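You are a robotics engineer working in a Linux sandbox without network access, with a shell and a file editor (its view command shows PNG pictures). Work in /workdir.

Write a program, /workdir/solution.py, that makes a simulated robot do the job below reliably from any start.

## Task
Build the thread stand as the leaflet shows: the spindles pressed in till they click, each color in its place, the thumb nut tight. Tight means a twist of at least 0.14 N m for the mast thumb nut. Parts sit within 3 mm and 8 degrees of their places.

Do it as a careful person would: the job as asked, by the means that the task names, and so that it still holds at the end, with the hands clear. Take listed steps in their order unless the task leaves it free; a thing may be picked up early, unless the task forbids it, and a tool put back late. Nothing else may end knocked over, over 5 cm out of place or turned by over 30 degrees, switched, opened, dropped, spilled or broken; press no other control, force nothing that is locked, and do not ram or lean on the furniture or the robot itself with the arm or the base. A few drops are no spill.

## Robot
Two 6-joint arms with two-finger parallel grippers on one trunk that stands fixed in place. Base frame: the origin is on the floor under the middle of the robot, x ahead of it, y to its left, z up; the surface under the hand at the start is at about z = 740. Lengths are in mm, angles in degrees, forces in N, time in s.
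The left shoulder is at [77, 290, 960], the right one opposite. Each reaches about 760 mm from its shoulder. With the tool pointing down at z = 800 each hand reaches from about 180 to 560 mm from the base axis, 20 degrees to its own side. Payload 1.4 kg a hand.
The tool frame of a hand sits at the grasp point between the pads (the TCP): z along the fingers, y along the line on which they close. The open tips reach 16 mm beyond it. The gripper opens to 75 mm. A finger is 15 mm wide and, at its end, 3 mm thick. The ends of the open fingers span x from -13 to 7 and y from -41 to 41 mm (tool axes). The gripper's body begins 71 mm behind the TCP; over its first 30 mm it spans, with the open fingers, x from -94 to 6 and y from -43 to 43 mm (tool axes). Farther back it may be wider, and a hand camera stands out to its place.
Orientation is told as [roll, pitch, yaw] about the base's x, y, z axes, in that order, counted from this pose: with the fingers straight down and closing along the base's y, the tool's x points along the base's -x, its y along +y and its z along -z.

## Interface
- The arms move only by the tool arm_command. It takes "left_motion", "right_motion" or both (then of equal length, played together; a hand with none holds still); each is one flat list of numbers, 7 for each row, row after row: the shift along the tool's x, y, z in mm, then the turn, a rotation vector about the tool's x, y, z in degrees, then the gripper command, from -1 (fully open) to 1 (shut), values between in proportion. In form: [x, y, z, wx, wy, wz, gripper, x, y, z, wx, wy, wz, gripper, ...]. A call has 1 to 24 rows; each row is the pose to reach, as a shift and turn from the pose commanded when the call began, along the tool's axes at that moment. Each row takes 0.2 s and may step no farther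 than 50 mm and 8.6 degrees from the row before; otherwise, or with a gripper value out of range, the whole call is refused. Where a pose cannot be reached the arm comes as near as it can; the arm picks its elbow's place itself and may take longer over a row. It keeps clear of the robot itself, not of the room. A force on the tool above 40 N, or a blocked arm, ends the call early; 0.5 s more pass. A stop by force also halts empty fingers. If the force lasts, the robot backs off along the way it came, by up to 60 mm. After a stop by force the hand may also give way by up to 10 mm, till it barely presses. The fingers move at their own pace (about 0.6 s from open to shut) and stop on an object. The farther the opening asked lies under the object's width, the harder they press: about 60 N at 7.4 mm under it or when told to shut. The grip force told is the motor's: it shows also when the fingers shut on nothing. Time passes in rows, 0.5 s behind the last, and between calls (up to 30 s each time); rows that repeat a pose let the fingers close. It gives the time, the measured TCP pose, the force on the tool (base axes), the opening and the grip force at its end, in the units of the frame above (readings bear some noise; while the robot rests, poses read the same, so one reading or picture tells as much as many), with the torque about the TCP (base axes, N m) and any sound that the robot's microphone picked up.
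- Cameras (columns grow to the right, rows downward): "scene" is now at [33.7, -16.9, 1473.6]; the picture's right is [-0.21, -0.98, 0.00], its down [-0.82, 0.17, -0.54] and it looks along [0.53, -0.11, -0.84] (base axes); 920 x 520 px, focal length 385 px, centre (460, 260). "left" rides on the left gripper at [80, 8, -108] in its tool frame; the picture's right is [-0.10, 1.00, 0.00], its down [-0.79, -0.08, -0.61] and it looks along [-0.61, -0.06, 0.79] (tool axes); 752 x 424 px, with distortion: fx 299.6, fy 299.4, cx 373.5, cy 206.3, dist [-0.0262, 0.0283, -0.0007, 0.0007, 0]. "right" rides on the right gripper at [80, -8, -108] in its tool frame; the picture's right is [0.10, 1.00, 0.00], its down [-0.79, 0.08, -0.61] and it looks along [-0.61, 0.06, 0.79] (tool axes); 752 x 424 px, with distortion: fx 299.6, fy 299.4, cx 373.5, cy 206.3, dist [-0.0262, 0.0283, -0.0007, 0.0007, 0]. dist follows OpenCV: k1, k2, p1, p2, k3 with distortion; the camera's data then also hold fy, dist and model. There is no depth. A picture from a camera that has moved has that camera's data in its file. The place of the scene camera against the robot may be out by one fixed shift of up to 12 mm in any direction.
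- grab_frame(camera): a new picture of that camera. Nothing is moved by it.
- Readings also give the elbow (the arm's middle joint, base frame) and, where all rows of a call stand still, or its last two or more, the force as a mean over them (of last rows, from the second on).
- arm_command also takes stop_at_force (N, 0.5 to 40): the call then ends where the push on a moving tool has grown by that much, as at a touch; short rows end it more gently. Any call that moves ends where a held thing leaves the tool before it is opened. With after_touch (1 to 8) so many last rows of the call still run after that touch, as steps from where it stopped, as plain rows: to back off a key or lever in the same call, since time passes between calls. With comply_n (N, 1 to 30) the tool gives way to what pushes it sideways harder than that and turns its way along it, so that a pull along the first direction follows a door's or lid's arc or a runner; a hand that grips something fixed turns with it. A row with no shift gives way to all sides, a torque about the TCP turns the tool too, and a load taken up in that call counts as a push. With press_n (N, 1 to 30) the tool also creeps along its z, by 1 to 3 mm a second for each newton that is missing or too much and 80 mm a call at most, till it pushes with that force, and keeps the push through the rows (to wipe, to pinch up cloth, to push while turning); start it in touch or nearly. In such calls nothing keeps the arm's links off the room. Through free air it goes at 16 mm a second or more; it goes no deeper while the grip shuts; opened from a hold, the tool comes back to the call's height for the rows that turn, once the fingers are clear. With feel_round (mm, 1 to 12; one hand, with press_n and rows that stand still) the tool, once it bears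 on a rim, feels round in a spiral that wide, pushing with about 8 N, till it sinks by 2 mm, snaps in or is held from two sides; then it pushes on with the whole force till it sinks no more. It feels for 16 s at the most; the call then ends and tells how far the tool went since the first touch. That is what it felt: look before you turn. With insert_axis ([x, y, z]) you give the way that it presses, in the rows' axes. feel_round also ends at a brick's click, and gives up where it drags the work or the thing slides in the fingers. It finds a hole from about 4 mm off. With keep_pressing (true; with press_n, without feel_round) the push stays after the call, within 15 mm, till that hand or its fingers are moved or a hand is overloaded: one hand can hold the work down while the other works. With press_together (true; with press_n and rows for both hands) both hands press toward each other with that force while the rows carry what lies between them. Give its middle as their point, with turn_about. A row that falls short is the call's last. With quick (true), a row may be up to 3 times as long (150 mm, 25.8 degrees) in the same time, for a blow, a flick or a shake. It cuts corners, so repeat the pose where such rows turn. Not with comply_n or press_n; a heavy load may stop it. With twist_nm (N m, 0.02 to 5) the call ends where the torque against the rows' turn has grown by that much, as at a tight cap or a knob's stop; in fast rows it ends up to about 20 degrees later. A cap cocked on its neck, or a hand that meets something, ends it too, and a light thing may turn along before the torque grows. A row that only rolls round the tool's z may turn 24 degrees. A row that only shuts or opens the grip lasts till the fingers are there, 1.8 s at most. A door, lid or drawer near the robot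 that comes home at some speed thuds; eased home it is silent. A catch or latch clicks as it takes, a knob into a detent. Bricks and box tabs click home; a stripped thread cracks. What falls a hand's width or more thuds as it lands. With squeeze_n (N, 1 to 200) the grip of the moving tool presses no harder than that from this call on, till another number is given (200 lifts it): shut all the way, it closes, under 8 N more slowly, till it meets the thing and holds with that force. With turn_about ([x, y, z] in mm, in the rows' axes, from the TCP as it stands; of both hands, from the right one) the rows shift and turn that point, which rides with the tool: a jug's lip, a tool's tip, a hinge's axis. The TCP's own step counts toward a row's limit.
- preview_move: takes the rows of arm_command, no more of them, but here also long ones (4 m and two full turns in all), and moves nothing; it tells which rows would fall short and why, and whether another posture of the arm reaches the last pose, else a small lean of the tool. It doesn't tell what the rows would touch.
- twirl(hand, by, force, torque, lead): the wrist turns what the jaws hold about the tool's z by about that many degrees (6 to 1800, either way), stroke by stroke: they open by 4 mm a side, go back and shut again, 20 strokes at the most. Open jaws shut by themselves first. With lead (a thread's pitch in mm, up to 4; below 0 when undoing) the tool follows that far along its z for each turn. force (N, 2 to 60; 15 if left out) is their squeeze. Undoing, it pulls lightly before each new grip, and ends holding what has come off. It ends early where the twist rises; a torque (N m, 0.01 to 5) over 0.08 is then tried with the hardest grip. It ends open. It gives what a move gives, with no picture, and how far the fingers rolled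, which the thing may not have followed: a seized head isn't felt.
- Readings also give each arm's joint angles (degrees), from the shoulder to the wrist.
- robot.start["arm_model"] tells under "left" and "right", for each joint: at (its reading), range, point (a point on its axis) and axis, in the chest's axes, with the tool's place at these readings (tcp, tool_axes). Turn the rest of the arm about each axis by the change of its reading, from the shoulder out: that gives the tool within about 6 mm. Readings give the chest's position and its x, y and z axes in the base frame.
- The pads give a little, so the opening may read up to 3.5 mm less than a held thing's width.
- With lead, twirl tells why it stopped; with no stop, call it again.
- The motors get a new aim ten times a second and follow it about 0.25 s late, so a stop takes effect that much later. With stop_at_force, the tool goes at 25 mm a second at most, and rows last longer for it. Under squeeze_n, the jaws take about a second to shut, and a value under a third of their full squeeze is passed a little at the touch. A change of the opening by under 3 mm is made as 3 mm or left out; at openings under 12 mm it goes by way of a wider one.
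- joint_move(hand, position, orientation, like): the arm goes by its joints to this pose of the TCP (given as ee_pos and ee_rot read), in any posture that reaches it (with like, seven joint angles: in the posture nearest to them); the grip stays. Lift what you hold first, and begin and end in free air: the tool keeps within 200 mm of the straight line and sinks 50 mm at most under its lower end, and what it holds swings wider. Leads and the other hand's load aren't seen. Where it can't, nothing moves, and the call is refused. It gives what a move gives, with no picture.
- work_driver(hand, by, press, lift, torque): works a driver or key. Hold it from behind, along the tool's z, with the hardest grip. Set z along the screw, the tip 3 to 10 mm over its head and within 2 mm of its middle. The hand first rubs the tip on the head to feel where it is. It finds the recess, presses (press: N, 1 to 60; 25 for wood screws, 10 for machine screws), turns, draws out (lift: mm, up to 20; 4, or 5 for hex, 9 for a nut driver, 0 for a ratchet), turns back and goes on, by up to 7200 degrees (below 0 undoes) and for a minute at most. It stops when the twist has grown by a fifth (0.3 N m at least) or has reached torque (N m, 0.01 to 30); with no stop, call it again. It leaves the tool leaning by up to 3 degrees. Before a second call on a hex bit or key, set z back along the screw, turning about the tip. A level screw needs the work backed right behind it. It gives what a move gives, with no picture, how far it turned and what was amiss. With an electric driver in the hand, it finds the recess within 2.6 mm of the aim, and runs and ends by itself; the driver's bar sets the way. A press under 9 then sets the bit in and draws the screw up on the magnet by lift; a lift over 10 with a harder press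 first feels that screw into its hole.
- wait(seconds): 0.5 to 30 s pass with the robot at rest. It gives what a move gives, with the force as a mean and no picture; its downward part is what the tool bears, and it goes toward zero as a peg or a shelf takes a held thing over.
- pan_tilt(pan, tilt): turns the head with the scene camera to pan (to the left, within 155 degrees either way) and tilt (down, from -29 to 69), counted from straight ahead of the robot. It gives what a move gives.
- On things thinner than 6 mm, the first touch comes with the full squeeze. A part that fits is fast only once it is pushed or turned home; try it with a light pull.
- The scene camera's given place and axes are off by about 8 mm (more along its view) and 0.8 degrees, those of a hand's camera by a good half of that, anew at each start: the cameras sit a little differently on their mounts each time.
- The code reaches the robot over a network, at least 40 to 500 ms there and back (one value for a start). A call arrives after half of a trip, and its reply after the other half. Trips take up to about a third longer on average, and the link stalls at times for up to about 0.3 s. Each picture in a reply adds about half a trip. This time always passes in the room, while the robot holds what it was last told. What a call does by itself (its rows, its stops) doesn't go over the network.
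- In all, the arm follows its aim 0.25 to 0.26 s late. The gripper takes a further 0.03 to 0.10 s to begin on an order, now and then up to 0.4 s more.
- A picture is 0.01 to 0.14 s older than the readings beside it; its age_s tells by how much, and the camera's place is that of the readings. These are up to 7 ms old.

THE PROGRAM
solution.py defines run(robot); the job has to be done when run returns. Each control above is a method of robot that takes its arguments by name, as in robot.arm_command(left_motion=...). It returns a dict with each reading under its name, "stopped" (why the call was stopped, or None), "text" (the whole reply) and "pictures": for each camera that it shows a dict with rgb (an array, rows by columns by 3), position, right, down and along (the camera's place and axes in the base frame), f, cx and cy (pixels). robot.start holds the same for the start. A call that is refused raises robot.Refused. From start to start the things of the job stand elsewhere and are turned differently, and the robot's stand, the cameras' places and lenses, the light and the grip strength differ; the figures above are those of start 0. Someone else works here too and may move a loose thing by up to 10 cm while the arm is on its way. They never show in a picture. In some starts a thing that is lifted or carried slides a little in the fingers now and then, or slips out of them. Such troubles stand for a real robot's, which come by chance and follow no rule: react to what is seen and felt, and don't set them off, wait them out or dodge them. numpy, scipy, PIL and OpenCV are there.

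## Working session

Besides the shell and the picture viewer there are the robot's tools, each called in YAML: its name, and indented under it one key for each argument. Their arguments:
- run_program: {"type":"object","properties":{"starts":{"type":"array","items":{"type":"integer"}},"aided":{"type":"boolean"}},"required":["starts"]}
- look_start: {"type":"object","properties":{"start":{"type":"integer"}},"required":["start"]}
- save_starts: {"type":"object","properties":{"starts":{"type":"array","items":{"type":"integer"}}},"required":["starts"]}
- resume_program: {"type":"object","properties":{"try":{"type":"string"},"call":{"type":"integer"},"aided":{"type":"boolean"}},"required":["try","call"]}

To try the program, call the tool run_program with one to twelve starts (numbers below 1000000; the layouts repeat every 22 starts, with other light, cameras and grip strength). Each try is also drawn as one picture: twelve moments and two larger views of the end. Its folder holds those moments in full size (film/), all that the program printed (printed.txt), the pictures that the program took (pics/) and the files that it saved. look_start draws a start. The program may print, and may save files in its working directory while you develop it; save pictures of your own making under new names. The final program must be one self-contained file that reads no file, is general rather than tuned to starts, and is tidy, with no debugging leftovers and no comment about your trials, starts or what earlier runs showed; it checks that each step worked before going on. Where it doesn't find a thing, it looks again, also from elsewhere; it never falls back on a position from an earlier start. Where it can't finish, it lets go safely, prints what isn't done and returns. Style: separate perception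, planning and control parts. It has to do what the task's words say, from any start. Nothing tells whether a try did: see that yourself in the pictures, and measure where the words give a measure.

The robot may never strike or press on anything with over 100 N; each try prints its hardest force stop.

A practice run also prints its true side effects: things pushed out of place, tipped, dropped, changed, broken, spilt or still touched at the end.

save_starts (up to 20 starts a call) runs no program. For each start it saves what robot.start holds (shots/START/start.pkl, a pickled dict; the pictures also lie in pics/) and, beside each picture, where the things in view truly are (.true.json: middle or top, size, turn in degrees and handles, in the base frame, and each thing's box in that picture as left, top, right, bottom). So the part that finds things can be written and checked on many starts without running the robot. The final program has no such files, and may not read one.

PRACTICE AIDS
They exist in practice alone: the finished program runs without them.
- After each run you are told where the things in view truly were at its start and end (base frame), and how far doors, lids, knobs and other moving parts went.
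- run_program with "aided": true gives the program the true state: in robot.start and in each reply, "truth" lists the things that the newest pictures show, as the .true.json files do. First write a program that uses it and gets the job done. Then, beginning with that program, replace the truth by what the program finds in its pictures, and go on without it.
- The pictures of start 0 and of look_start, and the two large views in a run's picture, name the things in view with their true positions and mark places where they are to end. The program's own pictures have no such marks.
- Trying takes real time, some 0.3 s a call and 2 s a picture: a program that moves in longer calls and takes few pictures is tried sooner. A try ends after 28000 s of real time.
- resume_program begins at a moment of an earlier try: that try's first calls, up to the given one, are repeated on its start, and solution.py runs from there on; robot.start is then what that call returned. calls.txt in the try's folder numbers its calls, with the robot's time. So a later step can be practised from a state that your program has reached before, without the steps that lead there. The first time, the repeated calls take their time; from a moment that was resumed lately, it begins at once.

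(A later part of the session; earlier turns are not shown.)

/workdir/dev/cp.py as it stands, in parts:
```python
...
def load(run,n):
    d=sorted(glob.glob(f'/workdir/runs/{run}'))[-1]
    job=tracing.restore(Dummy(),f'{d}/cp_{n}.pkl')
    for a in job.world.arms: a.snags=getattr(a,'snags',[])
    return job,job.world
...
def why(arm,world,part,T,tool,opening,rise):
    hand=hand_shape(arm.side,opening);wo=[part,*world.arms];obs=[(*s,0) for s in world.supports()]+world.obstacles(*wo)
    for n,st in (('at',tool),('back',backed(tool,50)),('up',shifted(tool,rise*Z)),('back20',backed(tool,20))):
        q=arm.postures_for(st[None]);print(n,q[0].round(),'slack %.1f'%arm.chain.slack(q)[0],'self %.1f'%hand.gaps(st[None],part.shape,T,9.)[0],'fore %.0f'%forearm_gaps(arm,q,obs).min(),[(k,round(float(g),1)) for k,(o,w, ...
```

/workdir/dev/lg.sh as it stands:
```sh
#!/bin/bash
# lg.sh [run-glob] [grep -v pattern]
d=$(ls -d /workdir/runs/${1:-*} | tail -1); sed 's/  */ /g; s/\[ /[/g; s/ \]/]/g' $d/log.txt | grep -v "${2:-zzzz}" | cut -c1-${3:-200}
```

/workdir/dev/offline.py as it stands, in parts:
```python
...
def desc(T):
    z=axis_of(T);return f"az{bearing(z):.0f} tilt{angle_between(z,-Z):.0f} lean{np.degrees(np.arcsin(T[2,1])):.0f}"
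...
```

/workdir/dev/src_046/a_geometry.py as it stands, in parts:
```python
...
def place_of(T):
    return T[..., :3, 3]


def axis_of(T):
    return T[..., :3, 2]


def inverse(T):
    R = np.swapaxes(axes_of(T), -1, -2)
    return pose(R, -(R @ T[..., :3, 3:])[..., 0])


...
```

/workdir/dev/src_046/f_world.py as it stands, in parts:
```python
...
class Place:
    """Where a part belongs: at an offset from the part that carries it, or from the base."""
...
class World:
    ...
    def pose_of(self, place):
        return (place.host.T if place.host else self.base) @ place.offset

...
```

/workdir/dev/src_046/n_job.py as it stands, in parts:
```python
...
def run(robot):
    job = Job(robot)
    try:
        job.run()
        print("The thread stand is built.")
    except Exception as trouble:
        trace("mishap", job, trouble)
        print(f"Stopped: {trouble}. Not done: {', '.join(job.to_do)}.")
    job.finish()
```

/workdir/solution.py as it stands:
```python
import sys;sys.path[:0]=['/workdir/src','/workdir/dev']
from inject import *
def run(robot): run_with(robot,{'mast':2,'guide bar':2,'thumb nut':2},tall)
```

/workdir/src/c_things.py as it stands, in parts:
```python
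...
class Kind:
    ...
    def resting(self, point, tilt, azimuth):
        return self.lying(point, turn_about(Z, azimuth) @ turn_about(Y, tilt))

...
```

```bash
cd /workdir && export OMP_NUM_THREADS=1 OPENBLAS_NUM_THREADS=1 && python3 - <<'E'
import sys;sys.path[:0]=['/workdir/src','/workdir/dev']
from cp import *
job,w=load('047_start8',123);arm=w.arms[0];p=arm.held;goal=w.pose_of(Place(MAST_SEAT))
print(inverse(arm.in_hand).round(2),tracing.desc(inverse(arm.in_hand)),tracing.desc(inverse(arm.as_gripped)),place_of(inverse(arm.as_gripped)))
for g in goal@p.kind.turns:
    t=g@inverse(arm.in_hand)
    if axis_of(t)[0]>.3: why(arm,w,p,goal,t,arm.release_opening,47)
job,w=load('047_start8',85);arm=w.arms[0];p=arm.held
print(tracing.desc(inverse(arm.in_hand)),place_of(inverse(arm.in_hand)))
for az in (0,30,180):
  goal=MAST.resting((-146,148,-11),90,az)
  for g in goal@p.kind.turns:
    t=g@inverse(arm.in_hand)
    if axis_of(t)[0]>.3 and axis_of(t)[2]<-.3: why(arm,w,p,goal,t,arm.release_opening,30)
E
```

```text
[[ -0.07  -0.     1.   -10.14]
 [ -0.01   1.     0.     0.08]
 [ -1.    -0.01  -0.07  75.44]
 [  0.     0.     0.     1.  ]] az0 tilt86 lean-0 az0 tilt80 lean0 [-10.65  -0.    76.61]
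at [ 40.  46. 134. -82. 131.   4.] slack 5.8 self 8.8 fore 19 [('table', -2.5), ('board', 2.1)]
back [ 44.  35. 141. -79. 135.   4.] slack 9.5 self 9.0 fore 2 []
up [ 40.  35. 135. -73. 131.   4.] slack 15.2 self 8.8 fore 26 []
back20 [ 42.  42. 137. -81. 132.   4.] slack 6.9 self 8.8 fore 13 []
az0 tilt136 lean0 [-7.97 -0.   82.35]
at [ 28.  20. 174. -55. 110.  20.] slack 1.3 self 9.0 fore -34 [('table', -2.3), ('trunk', -30.4)]
back [ 31. -13. 175. -22. 112.  22.] slack 0.4 self 9.0 fore -31 [('trunk', -19.1)]
up [ 28.   1. 173. -36. 110.  20.] slack 2.2 self 9.0 fore -21 [('trunk', -20.1)]
back20 [ 29.   7. 175. -43. 111.  21.] slack 0.2 self 9.0 fore -33 [('trunk', -19.9)]
at [ 40.  18. 158. -14. 133.  62.] slack 17.2 self 9.0 fore -20 [('table', -2.3), ('trunk', -31.3)]
back [ 45.   3. 155.   8. 134.  69.] slack 19.6 self 9.0 fore -4 [('trunk', -18.0)]
up [ 40.   8. 157.  -3. 133.  62.] slack 18.4 self 9.0 fore -20 [('trunk', -29.7)]
back20 [ 42.  11. 157.  -5. 133.  64.] slack 17.7 self 9.0 fore -27 [('trunk', -32.2)]
```

```bash
cd /workdir && dev/lg.sh "047_start13" "anchor\|conclude\|lookout\| look \| base \| fit " 190 | awk -F'[# ]' '$2>300' | head -50; dev/lg.sh "047_start4" "anchor\|conclude\|lookout\| look \| base \| fit " 190 | grep "PLAN\|MISHAP\|INJECT\|DRAG\|STEP"
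```

```text
#306 closed thumb nut w 27.2 g 21.1 off [0.1 -0.1 0.4 0. -0. -0.]
#309 INJECT drop thumb nut [-104. 14. 161.]
#310 ! arm_command heard: thud
#311 MISHAP the thumb nut slipped out of the right hand @ check_hold < play < must_play < close < dropping < travel < carry_over < line_up < enter < put_in < install
#319 recognise thumb nut [65] sup [0.52] lvl True lead 0.05 ev 49 - [-5. -10. 25.] err[-4.8 -2.1 0.3] tilt 0.0/180
#323 recognise thumb nut [65, 66] sup [0.54 0.53] lvl True lead 0.30 ev 124 SURE [-0. -8. 26.] err[0.1 -0.3 0.8] tilt 180.0/180
#323 PLAN thumb nut [-0. -8. 26.] None
#323 DRAG thumb nut [-0. -8. 26.] right az57 tilt62 lean45 [-128. 49. 0.]
#334 slid off[1. -1. -2.4 -0. -0. -0.] push[-0.2 -0.4 0.4] F[0.1 -0.7 -0.4] w0.0
#338 recognise thumb nut [68] sup [0.1] lvl True lead 0.00 ev 0 - [-104. 24. 26.] err[-84.4 10. 1.4] tilt 179.9/180
#345 recognise thumb nut [69] sup [0.55] lvl True lead 0.18 ev 63 - [-19. 14. 26.] err[0.5 0.2 0.5] tilt 180.0/180
#347 recognise thumb nut [69, 70] sup [0.55 0.59] lvl True lead 0.30 ev 139 SURE [-19. 14. 26.] err[0.1 -0.3 0.8] tilt 180.0/180
#347 PLAN thumb nut [-19. 14. 26.] None
#347 DRAG thumb nut [-19. 14. 26.] left az-28 tilt57 lean-15 [-89. -22. 0.]
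#350 MISHAP the left arm has no free way @ travel < shove < make_room < fetch < install
#356 recognise thumb nut [71] sup [0.56] lvl True lead 0.29 ev 76 SURE [-20. 13. 26.] err[-0.1 -0.6 1.] tilt 180.0/180
#356 PLAN thumb nut [-20. 13. 26.] None
#356 DRAG thumb nut [-20. 13. 26.] right az64 tilt67 lean45 [-129. 47. 0.]
#357 MISHAP the right arm has no free way @ travel < shove < make_room < fetch < install
#364 recognise thumb nut [72] sup [0.56] lvl True lead 0.35 ev 80 SURE [-20. 13. 26.] err[-0.3 -0.9 1.2] tilt 179.9/180
#364 PLAN thumb nut [-20. 13. 26.] None
#364 DRAG thumb nut [-20. 13. 26.] right az18 tilt56 lean0 [-91. -43. 0.]
#365 MISHAP the right arm has no free way @ travel < shove < make_room < fetch < install
#372 recognise thumb nut [73] sup [0.57] lvl True lead 0.30 ev 80 SURE [-20. 13. 26.] err[-0.5 -1.1 1.3] tilt 179.9/180
#372 PLAN thumb nut [-20. 13. 26.] None
#372 DRAG thumb nut [-20. 13. 26.] right az64 tilt67 lean45 [-124. 58. 0.]
#373 MISHAP the right arm has no free way @ travel < shove < make_room < fetch < install
#380 recognise thumb nut [74] sup [0.56] lvl True lead 0.28 ev 76 SURE [-20. 13. 26.] err[-0.7 -1.1 1.4] tilt 179.9/180
#380 PLAN thumb nut [-20. 13. 26.] None
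#380 DRAG thumb nut [-20. 13. 26.] left az-28 tilt57 lean-15 [-90. -18. 0.]
#383 MISHAP the left arm has no free way @ travel < shove < make_room < fetch < install
#388 recognise thumb nut [75] sup [0.56] lvl True lead 0.32 ev 76 SURE [-20. 13. 27.] err[-0.8 -1.1 1.6] tilt 179.9/180
#388 PLAN thumb nut [-20. 13. 27.] None
#388 DRAG thumb nut [-20. 13. 27.] right az52 tilt68 lean30 [-82. 41. 0.]
#389 MISHAP the right arm has no free way @ travel < shove < make_room < fetch < install
#396 recognise thumb nut [76] sup [0.57] lvl True lead 0.36 ev 80 SURE [-20. 13. 27.] err[-1. -1.3 1.7] tilt 179.8/180
#396 PLAN thumb nut [-20. 13. 27.] None
#396 DRAG thumb nut [-20. 13. 27.] right az52 tilt68 lean30 [-82. 41. 0.]
#397 MISHAP the right arm has no free way @ travel < shove < make_room < fetch < install
#397 Traceback (most recent call last):
 File "/workdir/dev/inject.py", line 26, in run_with
 try: body(job,w,job.get_ready());print('done')
 ~~~~^^^^^^^^^^^^^^^^^^^^^^^
 File "/workdir/dev/inject.py", line 43, in tall
 job.persist(job.install,nut,Place(at(0,0,BAR_THICKNESS+THREAD_START),bar))
 ~~~~~~~~~~~^^^^^^^^^^^^^^^^^^^^^^^^^^^^^^^^^^^^^^^^^^^^^^^^^^^^^^^^^^^^^^^
 File "/workdir/src/n_job.py", line 72, in persist
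 raise last
 File "/workdir/src/n_job.py", line 67, in persist
 return action(*arguments)
#60 STEP ready clock 154.0 real 156 cpu 38
#64 PLAN mast [134. 184. 14.] left final=True cost 6.8 az0 tilt30 lean30 hold az0 tilt90 lean0 to [39. 0. 10.]
#79 INJECT drop mast [86. 64. 148.]
#81 MISHAP the mast slipped out of the left hand @ check_hold < play < must_play < close < dropping < travel < carry_over < line_up < enter < put_in < install
#97 PLAN mast [105. -1. 6.] right final=False cost 9.4 az69 tilt35 lean0 hold az180 tilt55 lean0 to [-256. 252. -5.]
#125 PLAN mast [-204. 161. -6.] left final=True cost 4.7 az120 tilt10 lean-0 hold az0 tilt80 lean0 to [39. 0. 10.]
#141 INJECT drop mast [-183. 89. 103.]
#143 MISHAP the mast slipped out of the left hand @ check_hold < play < must_play < close < dropping < travel < carry_over < line_up < enter < put_in < install
#156 PLAN mast [-196. 49. -6.] left final=True cost 6.1 az-94 tilt1 lean-0 hold az0 tilt90 lean0 to [39. 0. 10.]
#200 STEP mast clock 516.6 real 570 cpu 115
#205 PLAN guide bar [122. -200. 12.] right final=True cost 2.3 az-14 tilt25 lean0 hold az-14 tilt25 lean0 to [39. 0. 201.]
#217 INJECT drop guide bar [64. -164. 78.]
#219 MISHAP the guide bar slipped out of the right hand @ check_hold < play < must_play < close < dropping < travel < carry_over < line_up < enter < put_in < install
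#234 PLAN guide bar [65. -165. 13.] right final=True cost 0.8 az-11 tilt22 lean-3 hold az-14 tilt35 lean0 to [39. 0. 201.]
#248 INJECT drop guide bar [-36. -80. 163.]
#250 MISHAP the guide bar slipped out of the right hand @ check_hold < play < must_play < close < dropping < travel < carry_over < line_up < enter < put_in < install
#269 PLAN guide bar [-34. -81. 22.] right final=False cost 8.0 az-9 tilt0 lean0 hold az-0 tilt0 lean0 to [-203. 71. -11.]
#280 MISHAP the guide bar lies badly in the hand @ set_down < fetch < install
#281 MISHAP the guide bar lies badly in the hand @ carry_over < line_up < enter < put_in < install
#301 PLAN guide bar [-202. 39. -7.] right final=False cost 5.9 az-9 tilt5 lean0 hold az-14 tilt5 lean0 to [-188. 66. -11.]
#328 PLAN guide bar [-203. 42. -8.] right final=True cost 5.8 az47 tilt30 lean0 hold az-14 tilt30 lean0 to [39. 0. 201.]
#393 STEP guide bar clock 1011.4 real 1118 cpu 237
#397 PLAN thumb nut [-86. -176. 2.] right final=False cost 4.4 az13 tilt50 lean-9 hold az180 tilt10 lean0 to [-142. -200. -11.]
#420 PLAN thumb nut [-140. -201. -3.] right final=True cost 0.5 az-20 tilt35 lean0 hold az0 tilt35 lean0 to [39. -0. 214.]
#435 INJECT drop thumb nut [-1. -1. 241.]
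#437 MISHAP the thumb nut slipped out of the right hand @ check_hold < play < must_play < close < dropping < travel < carry_over < line_up < enter < put_in < install
#444 PLAN thumb nut [113. 114. 8.] None
#453 PLAN cone holder [19. 159. 14.] left final=False cost 2.3 az-30 tilt25 lean0 hold az0 tilt25 lean0 to [-45. 461. -11.]
#477 PLAN thumb nut [113. 115. 8.] None
#477 DRAG thumb nut [113. 115. 8.] left az-63 tilt55 lean-30 [23. -89. 0.]
#497 PLAN thumb nut [103. 72. 8.] None
#497 DRAG thumb nut [103. 72. 8.] left az-72 tilt57 lean-45 [0. -57. -0.]
#516 PLAN thumb nut [102. 26. 8.] None
#516 DRAG thumb nut [102. 26. 8.] left az-66 tilt57 lean-45 [37. -17. 0.]
#518 MISHAP the left arm has no free way @ travel < shove < make_room < fetch < install
#534 PLAN thumb nut [102. 26. 8.] None
#534 DRAG thumb nut [102. 26. 8.] left az-66 tilt57 lean-45 [37. -17. 0.]
#538 MISHAP the left arm has no free way @ travel < shove < make_room < fetch < install
#545 PLAN thumb nut [101. 25. 7.] None
#545 DRAG thumb nut [101. 25. 7.] left az-66 tilt57 lean-45 [38. -14. 0.]
#549 MISHAP the left arm has no free way @ travel < shove < make_room < fetch < install
#555 PLAN thumb nut [102. 25. 7.] None
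#555 DRAG thumb nut [102. 25. 7.] left az-66 tilt57 lean-45 [36. -19. 0.]
#572 PLAN thumb nut [117. 8. 7.] None
#572 MISHAP no hand can get at the thumb nut @ make_room < fetch < install
#628 MISHAP the thumb nut doesn't show anywhere @ search_for < make_sure_of < bring_within_reach < fetch < install
#636 PLAN thumb nut [117. 8. 8.] None
#636 MISHAP no hand can get at the thumb nut @ make_room < fetch < install
#700 MISHAP the thumb nut doesn't show anywhere @ search_for < make_sure_of < bring_within_reach < fetch < install
```

```bash
cd /workdir && for d in runs/0[234]*; do if [ -f $d/printed.txt ] && ! grep -q inject $d/solution.py && ! grep -q "resumed" $d/solution.py; then echo "$(basename $d) calls=$(wc -l < $d/calls.txt) $(grep -h 'slip\|slid\|built\|Stopped' $d/printed.txt | sed 's/Trouble: the //; s/slipped out of the/SLIP/; s/ hand.//; s/The thread stand is built/OK/' | cut -c1-60 | tr '\n' ';')"; fi; done | cut -c1-200 | tail -75
```

```text
022_start1 calls=42 
022_start13 calls=42 
022_start14 calls=41 
022_start19 calls=41 
022_start21 calls=43 
022_start3 calls=41 
022_start4 calls=43 
022_start6 calls=43 
022_start9 calls=43 
023_start11 calls=146 Stopped: the left arm has no free way. Not done: spindles, c;
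023_start12 calls=138 Stopped: the left arm has no free way. Not done: mast, spind;
023_start15 calls=170 Stopped: the right arm has no free way. Not done: mast, spin;
023_start2 calls=206 Stopped: the right arm has no free way. Not done: bobbin, ma;
024_start10 calls=957 Stopped: the yellow cone doesn't show anywhere. Not done: co;
024_start11 calls=507 Stopped: the guide bar can't be put down. Not done: guide ba;
024_start12 calls=273 Stopped: nocan get at the spindle. Not done: spindles, cone ;
024_start15 calls=901 Stopped: the thumb nut doesn't show anywhere. Not done: thum;
024_start2 calls=171 Stopped: the mast can't be put down. Not done: mast, spindle;
024_start8 calls=739 OK.;
025_start2 calls=32 
025_start8 calls=32 
027_start0 calls=1116 Stopped: the cone holder doesn't show anywhere. Not done: co;
027_start10 calls=782 Stopped: the thumb nut doesn't show on the mast. Not done: t;
027_start11 calls=730 
027_start12 calls=440 Stopped: nocan get at the cone holder. Not done: cone holder;
027_start14 calls=802 Stopped: the thumb nut doesn't show on the mast. Not done: t;
027_start15 calls=445 Stopped: the mast doesn't show anywhere. Not done: mast, spi;
027_start2 calls=685 OK.;
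027_start21 calls=838 Stopped: the thumb nut doesn't show on the mast. Not done: t;
027_start3 calls=277 Stopped: the base doesn't show. Not done: mast, spindles, co;
027_start4 calls=809 OK.;
030_start45 calls=1368 Stopped: the thumb nut doesn't show on the mast. Not done: t;
030_start50 calls=562 
030_start53 calls=797 OK.;
030_start60 calls=727 OK.;
030_start62 calls=750 OK.;
030_start63 calls=774 OK.;
030_start65 calls=603 Stopped: arm_command was refused: row 22 steps farther than ;
030_start66 calls=872 Stopped: the cone holder isn't where it was. Not done: cone ;
031_start65 calls=8 
032_start65 calls=6 
033_start65 calls=903 
036_start68 calls=728 OK.;
036_start69 calls=766 OK.;
036_start70 calls=746 OK.;
036_start71 calls=687 OK.;
036_start73 calls=701 OK.;
036_start74 calls=669 OK.;
036_start76 calls=828 OK.;
036_start77 calls=750 OK.;
038_start78 calls=708 OK.;
038_start79 calls=750 OK.;
041_start80 calls=868 OK.;
041_start81 calls=790 OK.;
041_start83 calls=718 OK.;
041_start86 calls=743 OK.;
041_start87 calls=821 OK.;
041_start88 calls=781 OK.;
041_start89 calls=884 OK.;
041_start94 calls=779 OK.;
042_start87 calls=89 
043_start87 calls=71 
044_start100 calls=744 OK.;
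044_start101 calls=811 cone holder SLIP left;blue cone SLIP right;OK.;
044_start102 calls=832 mast SLIP left;cone holder SLIP left;thumb nut SLIP right;OK.;
044_start103 calls=1039 mast SLIP left;Stopped: the mast doesn't show anywhere. Not done: mast, spi;
044_start104 calls=787 OK.;
044_start105 calls=732 OK.;
044_start106 calls=730 OK.;
044_start107 calls=764 OK.;
044_start108 calls=939 bobbin SLIP right;mast SLIP left;Stopped: nocan get at the mast. Not done: mast, spindles, co;
044_start109 calls=1586 blue cone SLIP right;blue cone has slid in the fingers.;blue cone has slid in the fingers.;thumb nut SLIP right;Stopped: the thumb nut doesn't show anywhere. Not done: thum;
045_start102 calls=198 
045_start103 calls=306 
045_start108 calls=170 
```

```bash
cd /workdir && ls && wc -l src/*.py && cat solution.py | head -20 && ls runs | tail -20
```

```text
dev
pics
runs
shots
solution.py
src
start0
tab.py
v
   141 src/a_geometry.py
    61 src/b_kinematics.py
   132 src/c_shapes.py
   283 src/c_things.py
   308 src/d_fitting.py
   115 src/e_calibration.py
   111 src/f_world.py
   454 src/g_planning.py
   232 src/h_control.py
   263 src/i_survey.py
   412 src/j_sight.py
   184 src/k_handling.py
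   181 src/l_finding.py
   290 src/m_fitting_in.py
   205 src/n_job.py
  3372 total
import sys;sys.path[:0]=['/workdir/src','/workdir/dev']
from inject import *
def run(robot): run_with(robot,{'mast':2,'guide bar':2,'thumb nut':2},tall)
044_start101
044_start102
044_start103
044_start104
044_start105
044_start106
044_start107
044_start108
044_start109
045_start102
045_start103
045_start108
046_start10
046_start103
046_start108
046_start8
047_start13
047_start19
047_start4
047_start8
```

```bash
cd /workdir && cat src/g_planning.py
```

```text
import copy
from itertools import product
import numpy as np
from scipy.sparse.csgraph import dijkstra
from a_geometry import *
from c_things import *
from f_world import *

# ======================================================================== planning

BACK_OFF = 50.0
LIFT = 30.0
REGRIP_COST = 7.0
PINCH_OPENING = 24.0


def backed(tools, distance):
    """The tools drawn back and upward from what lies between their fingers."""
    closing = tools[..., :3, 1]
    upward = unit(Z - closing[..., 2:] * closing)
    return shifted(tools, distance * unit(upward - axis_of(tools)))


def cheapest(plans):
    """Of pairs of a cost and a plan, the plan that costs least; None if none can be done."""
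    cost, plan = min(plans, key=lambda pair: pair[0], default=(np.inf, None))
    return plan if np.isfinite(cost) else None


def opening_for(kind, grip):
    return float(min(2 * round(grip.span / 2 + kind.play), FULL_OPENING))


def forearm_gaps(arm, postures, obstacles):
    joints = apply(arm.calibration.robot_base, arm.chain.forward(postures)[1])
    points = np.concatenate([np.linspace(joints[:, 2], joints[:, 3], 8), joints[None, :, 4]])
    return np.array([shape.distance(apply(inverse(T), points)).min(0) - FOREARM_RADIUS for shape, T, _ in obstacles])


def posture_costs(arm, world, tools, without, least_slack):
    q = arm.postures_for(tools)
    slack = arm.chain.slack(q)
    cost = (np.maximum(14 - slack, 0) / 7) ** 2
    cost += ((q[:, 4] - 90) / 45) ** 2 + (q[:, 5] / 100) ** 2 + (q[:, 0] / 50) ** 4
    cost += sum(8 * np.exp(-(norm(q - snag) / 30) ** 2) for snag in arm.snags)
    cost[slack < least_slack] = np.inf
    free = np.isfinite(cost)
    if free.any():
        cost[free] += np.where(forearm_gaps(arm, q[free], world.obstacles(arm, *without)).min(0) > 5, 0, np.inf)
    return cost


def crowding_costs(shape, poses, world, without, room=0.0):
    """What it costs for the shape to be at each of the poses; it may come close to the supports."""
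    cost = np.zeros(len(poses))
    for other, where, doubt in [(*support, None) for support in world.supports()] + world.obstacles(*without):
        free = np.isfinite(cost)
        gaps = shape.gaps(poses[free], other, where, room + (1.0 if doubt is None else 10 + doubt)) - room
        if doubt is None:
            cost[free] += np.where(gaps > 0.2, 0, np.inf)
        else:
            cost[free] += np.where(gaps > 1 + doubt / 4, (np.maximum(10 + doubt - gaps, 0) / 7) ** 2, np.inf)
    return cost


def holding_costs(arm, world, part, T, tools, openings, rise, least_slack):
    """What it costs for the arm to be at each tool pose by the part at T, to raise it, and to back off from it."""
    without = [part, *world.arms]
    stations = [tools, backed(tools, BACK_OFF), shifted(tools, rise * Z), backed(tools, 20),
                shifted(tools, rise / 2 * Z)]
    cost = np.zeros(len(tools))
    for station in stations[:3]:
        free = np.isfinite(cost)
        if free.any():
            cost[free] = np.maximum(cost[free], posture_costs(arm, world, station[free], without, least_slack))
    for opening in np.unique(openings):
        hand = hand_shape(arm.side, opening)
        chosen = np.flatnonzero(np.isfinite(cost) & (openings == opening))
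        crowding = np.zeros(len(chosen))
        for i, station in enumerate(stations):
            free = np.isfinite(crowding)
            poses = station[chosen[free]]
            here = crowding_costs(hand, poses, world, without)
            if i in (0, 1, 3) and part is not arm.held:
                here[hand.gaps(poses, part.shape, T, 1.0) < 0.2] = np.inf
            crowding[free] = np.maximum(crowding[free], here)
        cost[chosen] += crowding
        free = chosen[np.isfinite(crowding)]
        for support in world.supports()[1:]:  # a finger that passes close by an edge may land on it
            cost[free] += 2 * (4 - hand.gaps(shifted(tools[free], 4 * Z), *support, 4.0))
    return cost


class Access:
    """For each of a part's grips, the tool's pose and what it costs an arm to take the part at T, or leave it there."""

    def __init__(self, arm, world, part, T, taking, wanted=True, rise=LIFT, least_slack=1.5):
        kind = part.kind
        tools = T @ kind.turns @ np.array([grip.closing if taking else grip.holding for grip in kind.grips])[:, None]
        openings = np.broadcast_to([[opening_for(kind, grip)] for grip in kind.grips], tools.shape[:2])
        outward = unit((place_of(T) - arm.shoulder) * (1, 1, 0))
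        tried = (axis_of(tools)[..., 2] < 0.2) & (tools[..., :3, 0] @ unit(outward + Z) < 0.3) & np.c_[wanted]
        costs = np.full(tried.shape, np.inf)
        costs[tried] = holding_costs(arm, world, part, T, tools[tried], openings[tried], rise, least_slack)
        if taking and not kind.stands:
            turned = np.isfinite(costs) & np.c_[[grip.cant != 0 for grip in kind.grips]]
            gripped = (tools @ inverse(np.array([grip.holding for grip in kind.grips]))[:, None])[turned]
            costs[turned] += crowding_costs(part.shape, shifted(gripped, 5 * Z), world, [part, *world.arms])
        self.arm, self.T, self.costs = arm, T, costs.min(1)
        self.usable = np.isfinite(self.costs)
        self.tools = tools[np.arange(len(tools)), costs.argmin(1)]


class Transfer:
    """Picking a part up and putting it down, with one arm and one grip."""

    def __init__(self, part, pick, place, final):
        costs = pick.costs + place.costs + [grip.cost + 3 * part.shunned.count(grip) for grip in part.kind.grips]
        best = costs.argmin()
        self.arm, self.grip, self.cost, self.final = pick.arm, part.kind.grips[best], costs[best], final
        self.tool_on_part, self.goal = inverse(pick.T) @ pick.tools[best], place.T


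def free_spots(world, part, arm):
    """Places on a level support, handy for the arm, that have room for the part and the hand."""
    xs, ys = grid(range(300, 521, 20), range(-400, 401, 20))
    points = apply(arm.calibration.robot_base, np.c_[xs, ys, 0 * xs])
    points[:, 2] = [support_level(point) for point in points]
    room = np.abs(BOARD_PLAN.distance(points)) + 25
    for shape, T, doubt in [(BEARERS, np.eye(4), 0), (RACK, np.eye(4), 0), *world.obstacles(part, *world.arms)]:
        room = np.minimum(room, shape.distance(apply(inverse(T), points + 12 * Z)) - doubt)
    reach = norm((points - arm.shoulder)[:, :2])
    costs = (np.maximum(part.shape.radius + 70 - room, 0) / 15) ** 2 + ((reach - 400) / 50) ** 2
    costs += norm(points - part.middle) / 200
    spots = []
    for point in points[np.argsort(costs)]:
        if len(spots) < 3 and all(norm(point - spot) > 110 for spot in spots):
            spots.append(point)
    return spots


def plan_staging(world, part, places=(), limit=np.inf):
    """The best transfer to a free spot, given the accesses to the goal; None unless all in all it costs under limit."""
    kind, best = part.kind, None
    handy = np.array([grip.cost < 1 for grip in kind.grips])
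    picks = [Access(arm, world, part, part.T, True) for arm in world.arms]
    for tilt, last_tilt in kind.rests.items():
        azimuths = [0] if tilt == 0 and kind.round else range(0, 360, 30)
        for pick in (pick for pick in picks if pick.usable.any()):
            for spot in free_spots(world, part, pick.arm)[:3 if len(azimuths) == 1 else 2]:
                for azimuth in azimuths:
                    rest, lying = kind.resting(spot, tilt, azimuth), kind.resting(spot, last_tilt, azimuth)
                    first = Transfer(part, pick, Access(pick.arm, world, part, rest, False, pick.usable), False)
                    if first.cost + REGRIP_COST >= limit or norm(difference(kind.like(lying, part.T), part.T)) < 15:
                        continue
                    again = [Access(arm, world, part, lying, True, kind.sound | handy) for arm in world.arms]
                    onward = [Transfer(part, *pair, True).cost for pair in zip(again, places)]
                    onward += [3 * REGRIP_COST + access.costs[handy].min() for access in again] + [9 * REGRIP_COST]
                    if first.cost + REGRIP_COST + min(onward) < limit:
                        best, limit = first, first.cost + REGRIP_COST + min(onward)
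        if best and limit < 9 * REGRIP_COST:
            break
    return best


def plan_transfer(world, part, goal, rise):
    """The first transfer on the cheapest way to bring the part to its goal, or None."""
    places = [Access(arm, world, part, goal, False, part.kind.sound, rise, 4.0) for arm in world.arms]
    direct = min((Transfer(part, Access(place.arm, world, part, part.T, True, place.usable), place, True)
                  for place in places), key=lambda transfer: transfer.cost)
    is_good = direct.cost < (1.5 if part.kind.round else 4) * REGRIP_COST
    staging = None if is_good else plan_staging(world, part, places, direct.cost)
    return staging or (direct if np.isfinite(direct.cost) else None)


def stays_handy(world, part, stand):
    """Whether a hand could still take the part well with all of the stand (shapes and poses) built."""
    later = copy.copy(world)
    later.fixtures = world.fixtures + stand
    later.parts = [other for other in world.parts if other.kind is part.kind]
    return any(Access(arm, later, part, part.T, True, part.kind.sound).costs.min() < 4 for arm in world.arms)


def plan_placing(arm, world, goal, rise):
    """The best of the goal's like poses for the part as it now lies in the hand, or None."""
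    part = arm.held
    goals = goal @ part.kind.turns
    openings = np.full(len(goals), arm.release_opening)
    costs = holding_costs(arm, world, part, goal, goals @ inverse(arm.in_hand), openings, rise, 1.5)
    return goals[costs.argmin()] if np.isfinite(costs.min()) else None


def plan_parting(arm, world, is_urgent):
    """A pose at a free spot in which the arm can leave what it holds: at rest or, if need be, low over it; or None."""
    part, azimuths = arm.held, range(0, 360, 30)
    spots = free_spots(world, part, arm)
    goals = [part.kind.resting(spot, tilt, azimuth) for tilt in part.kind.rests for spot in spots
             for azimuth in azimuths[:1 if part.kind.round and not tilt else None]]
    goals += [part.kind.lying(spot + height * Z, turn_about(Z, azimuth) @ axes_of(part.T))
              for height in (0, 10, 25) for spot in spots for azimuth in azimuths if is_urgent]
    return next((goal for goal in goals if plan_placing(arm, world, goal, LIFT) is not None), None)


def reach_to(world, points):
    """How far out from the nearer shoulder the points are."""
    return np.min([norm((points - arm.shoulder)[..., :2]) for arm in world.arms], 0)


def is_far_out(world, part):
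    """Whether a round part stands so far out that no hand gets a good grip on it."""
    if not (part.kind.round and part.level) or reach_to(world, part.middle) < 640:
        return False
    costs = [grip.cost for grip in part.kind.grips]
    return min((Access(arm, world, part, part.T, True).costs + costs).min() for arm in world.arms) > 4.5


class Shove:
    """Moving a part without a grip: the arm's shut fingertips go from tip along the way, bearing down with load N."""

    def __init__(self, arm, world, part, tip, way, load, tilts):
        without = [part, *world.arms]
        azimuths, tilts, leans = grid(bearing(part.middle - arm.shoulder) + steps(30, 10), tilts, steps(45, 15))
        axes = turn_about(Z, azimuths) @ turn_about(X, leans) @ turn_about(-Y, tilts) @ DOWN
        tools = pose(axes, tip) @ at(*-FINGERTIP)
        is_clear = gripper_shape(0).gaps(tools, part.shape, part.T, 2.0) > (-3 if load else 1)
        costs, crowding = np.where(is_clear, (leans / 25) ** 2, np.inf), np.zeros(len(tools))
        for share, rise in ((0, 0), (1, 0), (0.5, 0), (0, LIFT), (1, LIFT), (0.25, 0), (0.75, 0)):
            free = np.isfinite(costs + crowding)
            if free.any():
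                hand = hand_shape(arm.side, PINCH_OPENING if rise else 0)
                station = shifted(tools[free], share * way + rise * Z)
                costs[free] += 0.7 * posture_costs(arm, world, station, without, 1.5)
                crowding[free] = np.maximum(crowding[free], crowding_costs(hand, station, world, without))
        costs += 1.5 * crowding + np.minimum(crowding, 2) ** 2
        self.arm, self.tool, self.way, self.load, self.cost = arm, tools[costs.argmin()], way, load, 0.6 * costs.min()


def plan_drag(world, part):
    """A shove by the top of a part that lies far out, which draws it nearer; or None."""
    top = (*part.middle[:2], apply(part.T, part.shape.samples)[:, 2].max())
    plans = []
    for arm in world.arms:
        angles, lengths = grid(bearing(arm.shoulder - part.middle) + steps(70, 10), range(15, 61, 5))
        ways = lengths[:, None] * heading(angles)
        gains = reach_to(world, part.middle) - norm((part.middle + ways - arm.shoulder)[:, :2])
        for share in (0.5, 1.1):
            gains -= crowding_costs(part.shape, shifted(part.T, share * ways + Z), world, [part, *world.arms])
        gains[[support_level(part.middle + 1.3 * way) != support_level(part.middle) for way in ways]] = -np.inf
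        if gains.max() > 6:
            drag = Shove(arm, world, part, top, ways[gains.argmax()], 2.0, range(45, 80, 2))
            plans.append((drag.cost - gains.max() / 4, drag))
    return cheapest(plans)


def handiness(world, part, points):
    """For each place where the part's middle might be, the room round it, less some for being far from the arms."""
    things = [(RACK, np.eye(4), 0), *world.obstacles(part, *world.arms)]
    room = 0
    for height, enough in ((0, 40), (60, 90)):
        gaps = [shape.distance(apply(inverse(T), points + height * Z)) for shape, T, _ in things]
        room += np.min(gaps, 0).clip(0, enough)
    return room - ((reach_to(world, points) - 400) / 25) ** 2


def plan_push(world, part):
    """A shove against the side of a part that is hemmed in, which brings it more into the open; or None."""
    angles, lengths = grid(bearing(axis_of(part.T)) + np.arange(0, 360, 20), (25, 50, 85, 130))
    ways, body = lengths[:, None] * heading(angles), apply(part.T, part.shape.samples) - part.middle
    gains = handiness(world, part, part.middle + ways) - handiness(world, part, part.middle[None])
    for shape, T, *_ in world.supports() + world.obstacles(part, *world.arms):
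        for share in np.linspace(0.125, 1, 8):
            gains[part.shape.gaps(shifted(part.T, share * ways + 3 * Z), shape, T, 1.0) < -1.5] = -np.inf
    plans = []
    for gain, way in sorted(zip(gains, ways), key=lambda pair: -pair[0]):
        if gain > 3 and sum(np.isfinite(cost) for cost, _ in plans) < 4:
            extent = -(body[np.abs(np.cross(body, unit(way))[:, 2]) < 9] @ unit(way)).min()
            for arm, run_up, height in product(world.arms, (7, 16), (-3, 1)):
                tip = part.middle - (extent + run_up) * unit(way) + height * Z
                push = Shove(arm, world, part, tip, way + run_up * unit(way), 0.0, range(0, 66, 8))
                plans.append((push.cost - gain / 8 + height / 2, push))
    return cheapest(plans)


def plan_strokes(world, nut):
    """An arm, and the grip and the turns about the nut's axis with which it can best turn the nut clockwise."""
    plans, without = [], [nut, *world.arms]
    for arm in world.arms:
        angles = bearing(place_of(nut.T) - arm.shoulder) + steps(90, 3)[::-1]
        for tilt in (45, 50, 55, 60, 65, 70):
            grip = Grip(over_tips(4.5, 7, tilt), 28, 7, tilt)
            tools = pose(turn_about(Z, angles), place_of(nut.T)) @ grip.holding
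            costs = posture_costs(arm, world, tools, without, 7.0)
            costs += crowding_costs(hand_shape(arm.side, opening_for(NUT, grip)), tools, world, without)
            free = np.flatnonzero(np.isfinite(costs))
            arc = max(np.split(free, np.flatnonzero(np.diff(free) > 1) + 1), key=len)
            while len(arc) > 38:
                arc = arc[1:] if costs[arc[0]] > costs[arc[-1]] else arc[:-1]
            if len(arc) > 8:
                plans.append((tilt / 5 - len(arc), (arm, grip, angles[arc[0]], angles[arc[-1]])))
    return cheapest(plans)


def plan_pinch(world, bar, goal):
    """An arm and a tool pose at which its fingers shut on an outer wire of the bar, with the bar at goal; or None."""
    grips = [Grip((-48, y, 4), 2.5, 8, tilt, lean, cost=tilt_cost(tilt, 55) + (lean / 20) ** 2)
             for y in (-75, 75) for tilt in range(30, 71, 10) for lean in (-15, 0, 15)]
    tools = goal @ np.array([grip.holding for grip in grips])
    openings = np.full(len(tools), PINCH_OPENING)
    plans = []
    for arm in world.arms:
        costs = holding_costs(arm, world, bar, goal, tools, openings, 0.0, 3.0)
        plans += [(cost + grip.cost, (arm, tool)) for grip, tool, cost in zip(grips, tools, costs)]
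    return cheapest(plans)


def plan_lookout(arm, world, target, subjects=(), sights=(), elevation=55.0, distance=200.0):
    """Tool poses from which the camera sees the target well, from other sides than sights; each after its cost."""
    azimuths, tilts, dips, distances = grid(bearing(target - arm.shoulder) + steps(75, 15), range(0, 76, 15), (12, 24),
                                            (180, 225, 290, 360))
    tools = tool_pose(np.zeros(3), azimuths, tilts)
    cameras = tools @ arm.mount
    lines = (axes_of(cameras) @ turn_about(X, dips))[..., 2]
    eyes = target - distances[:, None] * lines
    tools = shifted(tools, eyes - place_of(cameras))
    costs = posture_costs(arm, world, tools, (), 4.0) + np.abs(distances - distance) / 50
    costs += ((90 - angle_between(lines, -Z) - elevation) / 25) ** 2
    for sight in sights:
        costs += (np.maximum(np.abs(angle_between(lines, sight) - 90) - 35, 0) / 12) ** 2
    for probe in target + 8 * np.r_[np.eye(3), -np.eye(3)[:2]]:
        hidden = [shape.hides(apply(inverse(T), probe), apply(inverse(T), eyes))
                  for shape, T in world.occluders(*subjects) + world.grippers(arm)]
        costs += 1.5 * np.any(hidden, 0)
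    free = np.isfinite(costs)
    costs[free] += crowding_costs(arm.shape, tools[free], world, [arm], room=12.0)
    return [(costs[i], arm, tools[i]) for i in np.flatnonzero(np.isfinite(costs))]


def fall_hazards(world, part, poses):
    """How bad it would be for the part to fall from each of the poses: from high up, askew, onto things or far out."""
    middles = apply(poses, part.shape.middle)
    below = middles * (1, 1, 0) + 8 * Z
    things = [(RACK, np.eye(4), 0), *world.obstacles(part, *world.arms)]
    room = np.min([shape.distance(apply(inverse(T), below)) for shape, T, _ in things], 0)
    upset = np.exp(-room.clip(0) / 25) + (0 in part.kind.rests) * np.minimum(angle_between(axis_of(poses), Z) / 25, 1)
    return 1 + (middles[..., 2] / 70) ** 2 * (1 + upset) + (np.maximum(reach_to(world, middles) - 520, 0) / 50) ** 2


class Airspace:
    """The postures through which an arm, with what it holds, may pass on its way to the goal posture.

    They keep room mm from things and headroom more over the supports. From its ends a way gains that room by the slope.
    """

    def __init__(self, arm, world, goal, room, headroom, slope):
        self.arm, self.world, self.room, self.slope = arm, world, room, slope
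        self.ends, self.random = np.array([arm.posture, goal]), np.random.default_rng(room)
        self.bodies = [(arm.shape, np.eye(4))] + ([(arm.held.shape, arm.in_hand)] if arm.held else [])
        self.obstacles = [(*support, headroom) for support in world.supports()[:2]] + world.obstacles(arm, arm.held)
        self.snags = [snag for snag in arm.snags if norm(snag - self.ends).min() > 15]
        self.end_gaps, self.end_tools = self._gaps(self.ends), arm.tools_at(self.ends)

    def _gaps(self, postures):
        tools = self.arm.tools_at(postures)
        return np.r_[[shape.gaps(tools @ offset, other, where, self.room + doubt) - doubt
                      for shape, offset in self.bodies for other, where, doubt in self.obstacles],
                     forearm_gaps(self.arm, postures, self.obstacles)]

    def holds(self, postures):
        apart = np.maximum(norm(place_of(self.arm.tools_at(postures))[:, None] - place_of(self.end_tools)) - 15, 0)
        needed = np.minimum((self.end_gaps[:, None] - 1.5 + self.slope * apart).min(-1), self.room - 0.1)
        return np.all([*(self._gaps(postures) >= needed), *(norm(postures - snag) > 12 for snag in self.snags)], 0)

    def is_open(self, a, b):
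        return self.holds(np.linspace(a, b, int(np.abs(b - a).max() / 2) + 3)).all()

    def _corners(self):
        """Postures at which a way may turn."""
        arm, (start, goal) = self.arm, self.end_tools
        tools = [shifted(T, up * Z + back * way) for T in (start, goal)
                 for way in (unit((arm.shoulder - place_of(T)) * (1, 1, 0)), -axis_of(T))
                 for up, back in ((50, 0), (90, 30), (150, 80), (25, 60), (90, 140), (220, 140))]
        if arm.held:
            asides = self.random.normal((-30, 0, 70, 0, 0, 0), (70, 70, 50, 12, 12, 15), (80, 6))
            tools += list(nudged(nudged(start, np.linspace(0, difference(goal, start), 80)), asides))
        detours = self.random.normal((0, -15, 0, 0, 0, 0), (12, 18, 18, 20, 15, 25), (40, 6))
        corners = np.unique(np.r_[arm.postures_for(np.array(tools)), np.linspace(*self.ends, 40) + detours], axis=0)
        corners = corners[arm.chain.slack(corners) > 1]
        return corners[self.holds(corners)]

    def _lengths(self, a, b):
        return self._hazards(a, b) if self.arm.held else norm((a - b) * (1, 1, 0.8, 0.5, 0.5, 0.3)) + 8

    def short_route(self):
        if self.is_open(*self.ends):
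            return list(self.ends)
        nodes = np.r_[self.ends, self._corners()]
        lengths, legs = np.zeros((len(nodes),) * 2), np.triu_indices(len(nodes), 1)
        lengths[legs] = self._lengths(nodes[legs[0]], nodes[legs[1]])
        checked = set()
        for _ in range(400 if self.arm.held else 120):
            distances, before = dijkstra(lengths, directed=False, indices=1, return_predecessors=True)
            if not np.isfinite(distances[0]):
                break
            route = [0]
            while route[-1] != 1:
                route.append(before[route[-1]])
            unchecked = (leg for leg in zip(route, route[1:]) if leg not in checked)
            blocked = next((leg for leg in unchecked if not self.is_open(*nodes[list(leg)])), None)
            if blocked is None:
                return list(nodes[route])
            checked.update(zip(route, route[1:route.index(blocked[1])]))
            lengths[blocked] = lengths[blocked[::-1]] = 0
        return None

    def _hazards(self, a, b):
        """The hazard of a fall, summed along each of the legs from a to b."""
        arm = self.arm
        tools = arm.calibration.robot_base @ arm.chain.forward(np.linspace(a, b, 9))[0]
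        poses = nudged(tools, arm.calibration.error(arm.posture)) @ arm.in_hand
        lengths = norm(difference(poses[2::2], poses[:-2:2]) * (1, 1, 1, 2, 2, 2)) + 5
        return (fall_hazards(self.world, arm.held, poses[1::2]) * lengths).sum(0)

    def _safer_corner(self, before, corner, after, reach):
        sizes = reach * self.random.uniform(size=(120, 1)) * (1, 1, 1, 0.2, 0.2, 0.25)
        corners = self.arm.postures_for(nudged(self.arm.tools_at(corner), self.random.normal(0, sizes)))
        corners = np.r_[[corner], corners[self.arm.chain.slack(corners) > 2]]
        hazards = self._hazards(before, corners) + self._hazards(corners, after)
        corners = corners[np.argsort(hazards)[:(hazards < hazards[0]).sum() + 1]]
        safer = corners[self.holds(corners)][:24:3]
        return next((each for each in safer if self.is_open(before, each) and self.is_open(each, after)), corner)

    def lowered(self, route):
        """The route with its corners moved so that the held part has less far to fall."""
        while len(route) < 5:
            worst = self._hazards(route[:-1], route[1:]).argmax()
            route.insert(worst + 1, (route[worst] + route[worst + 1]) / 2)
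        for reach, i in product((100, 70, 50, 30), range(1, len(route) - 1)):
            route[i] = self._safer_corner(*route[i - 1:i + 2], reach)
        for i in range(len(route) - 2, 0, -1):
            before, corner, after = route[i - 1:i + 2]
            is_idle = self._hazards(before, after) < self._hazards(before, corner) + self._hazards(corner, after)
            if is_idle and self.is_open(before, after):
                del route[i]
        return route


def plan_route(arm, world, goal):
    """Postures that lead the arm to the goal posture clear of everything, with what it holds kept low; or None."""
    for margins in ((20, 50, 0.2), (14, 15, 0.12), (7, 5, 0.05)):
        airspace = Airspace(arm, world, goal, *margins)
        route = airspace.short_route()
        if route:
            return airspace.lowered(route) if arm.held and len(route) > 2 else route
    return None
```

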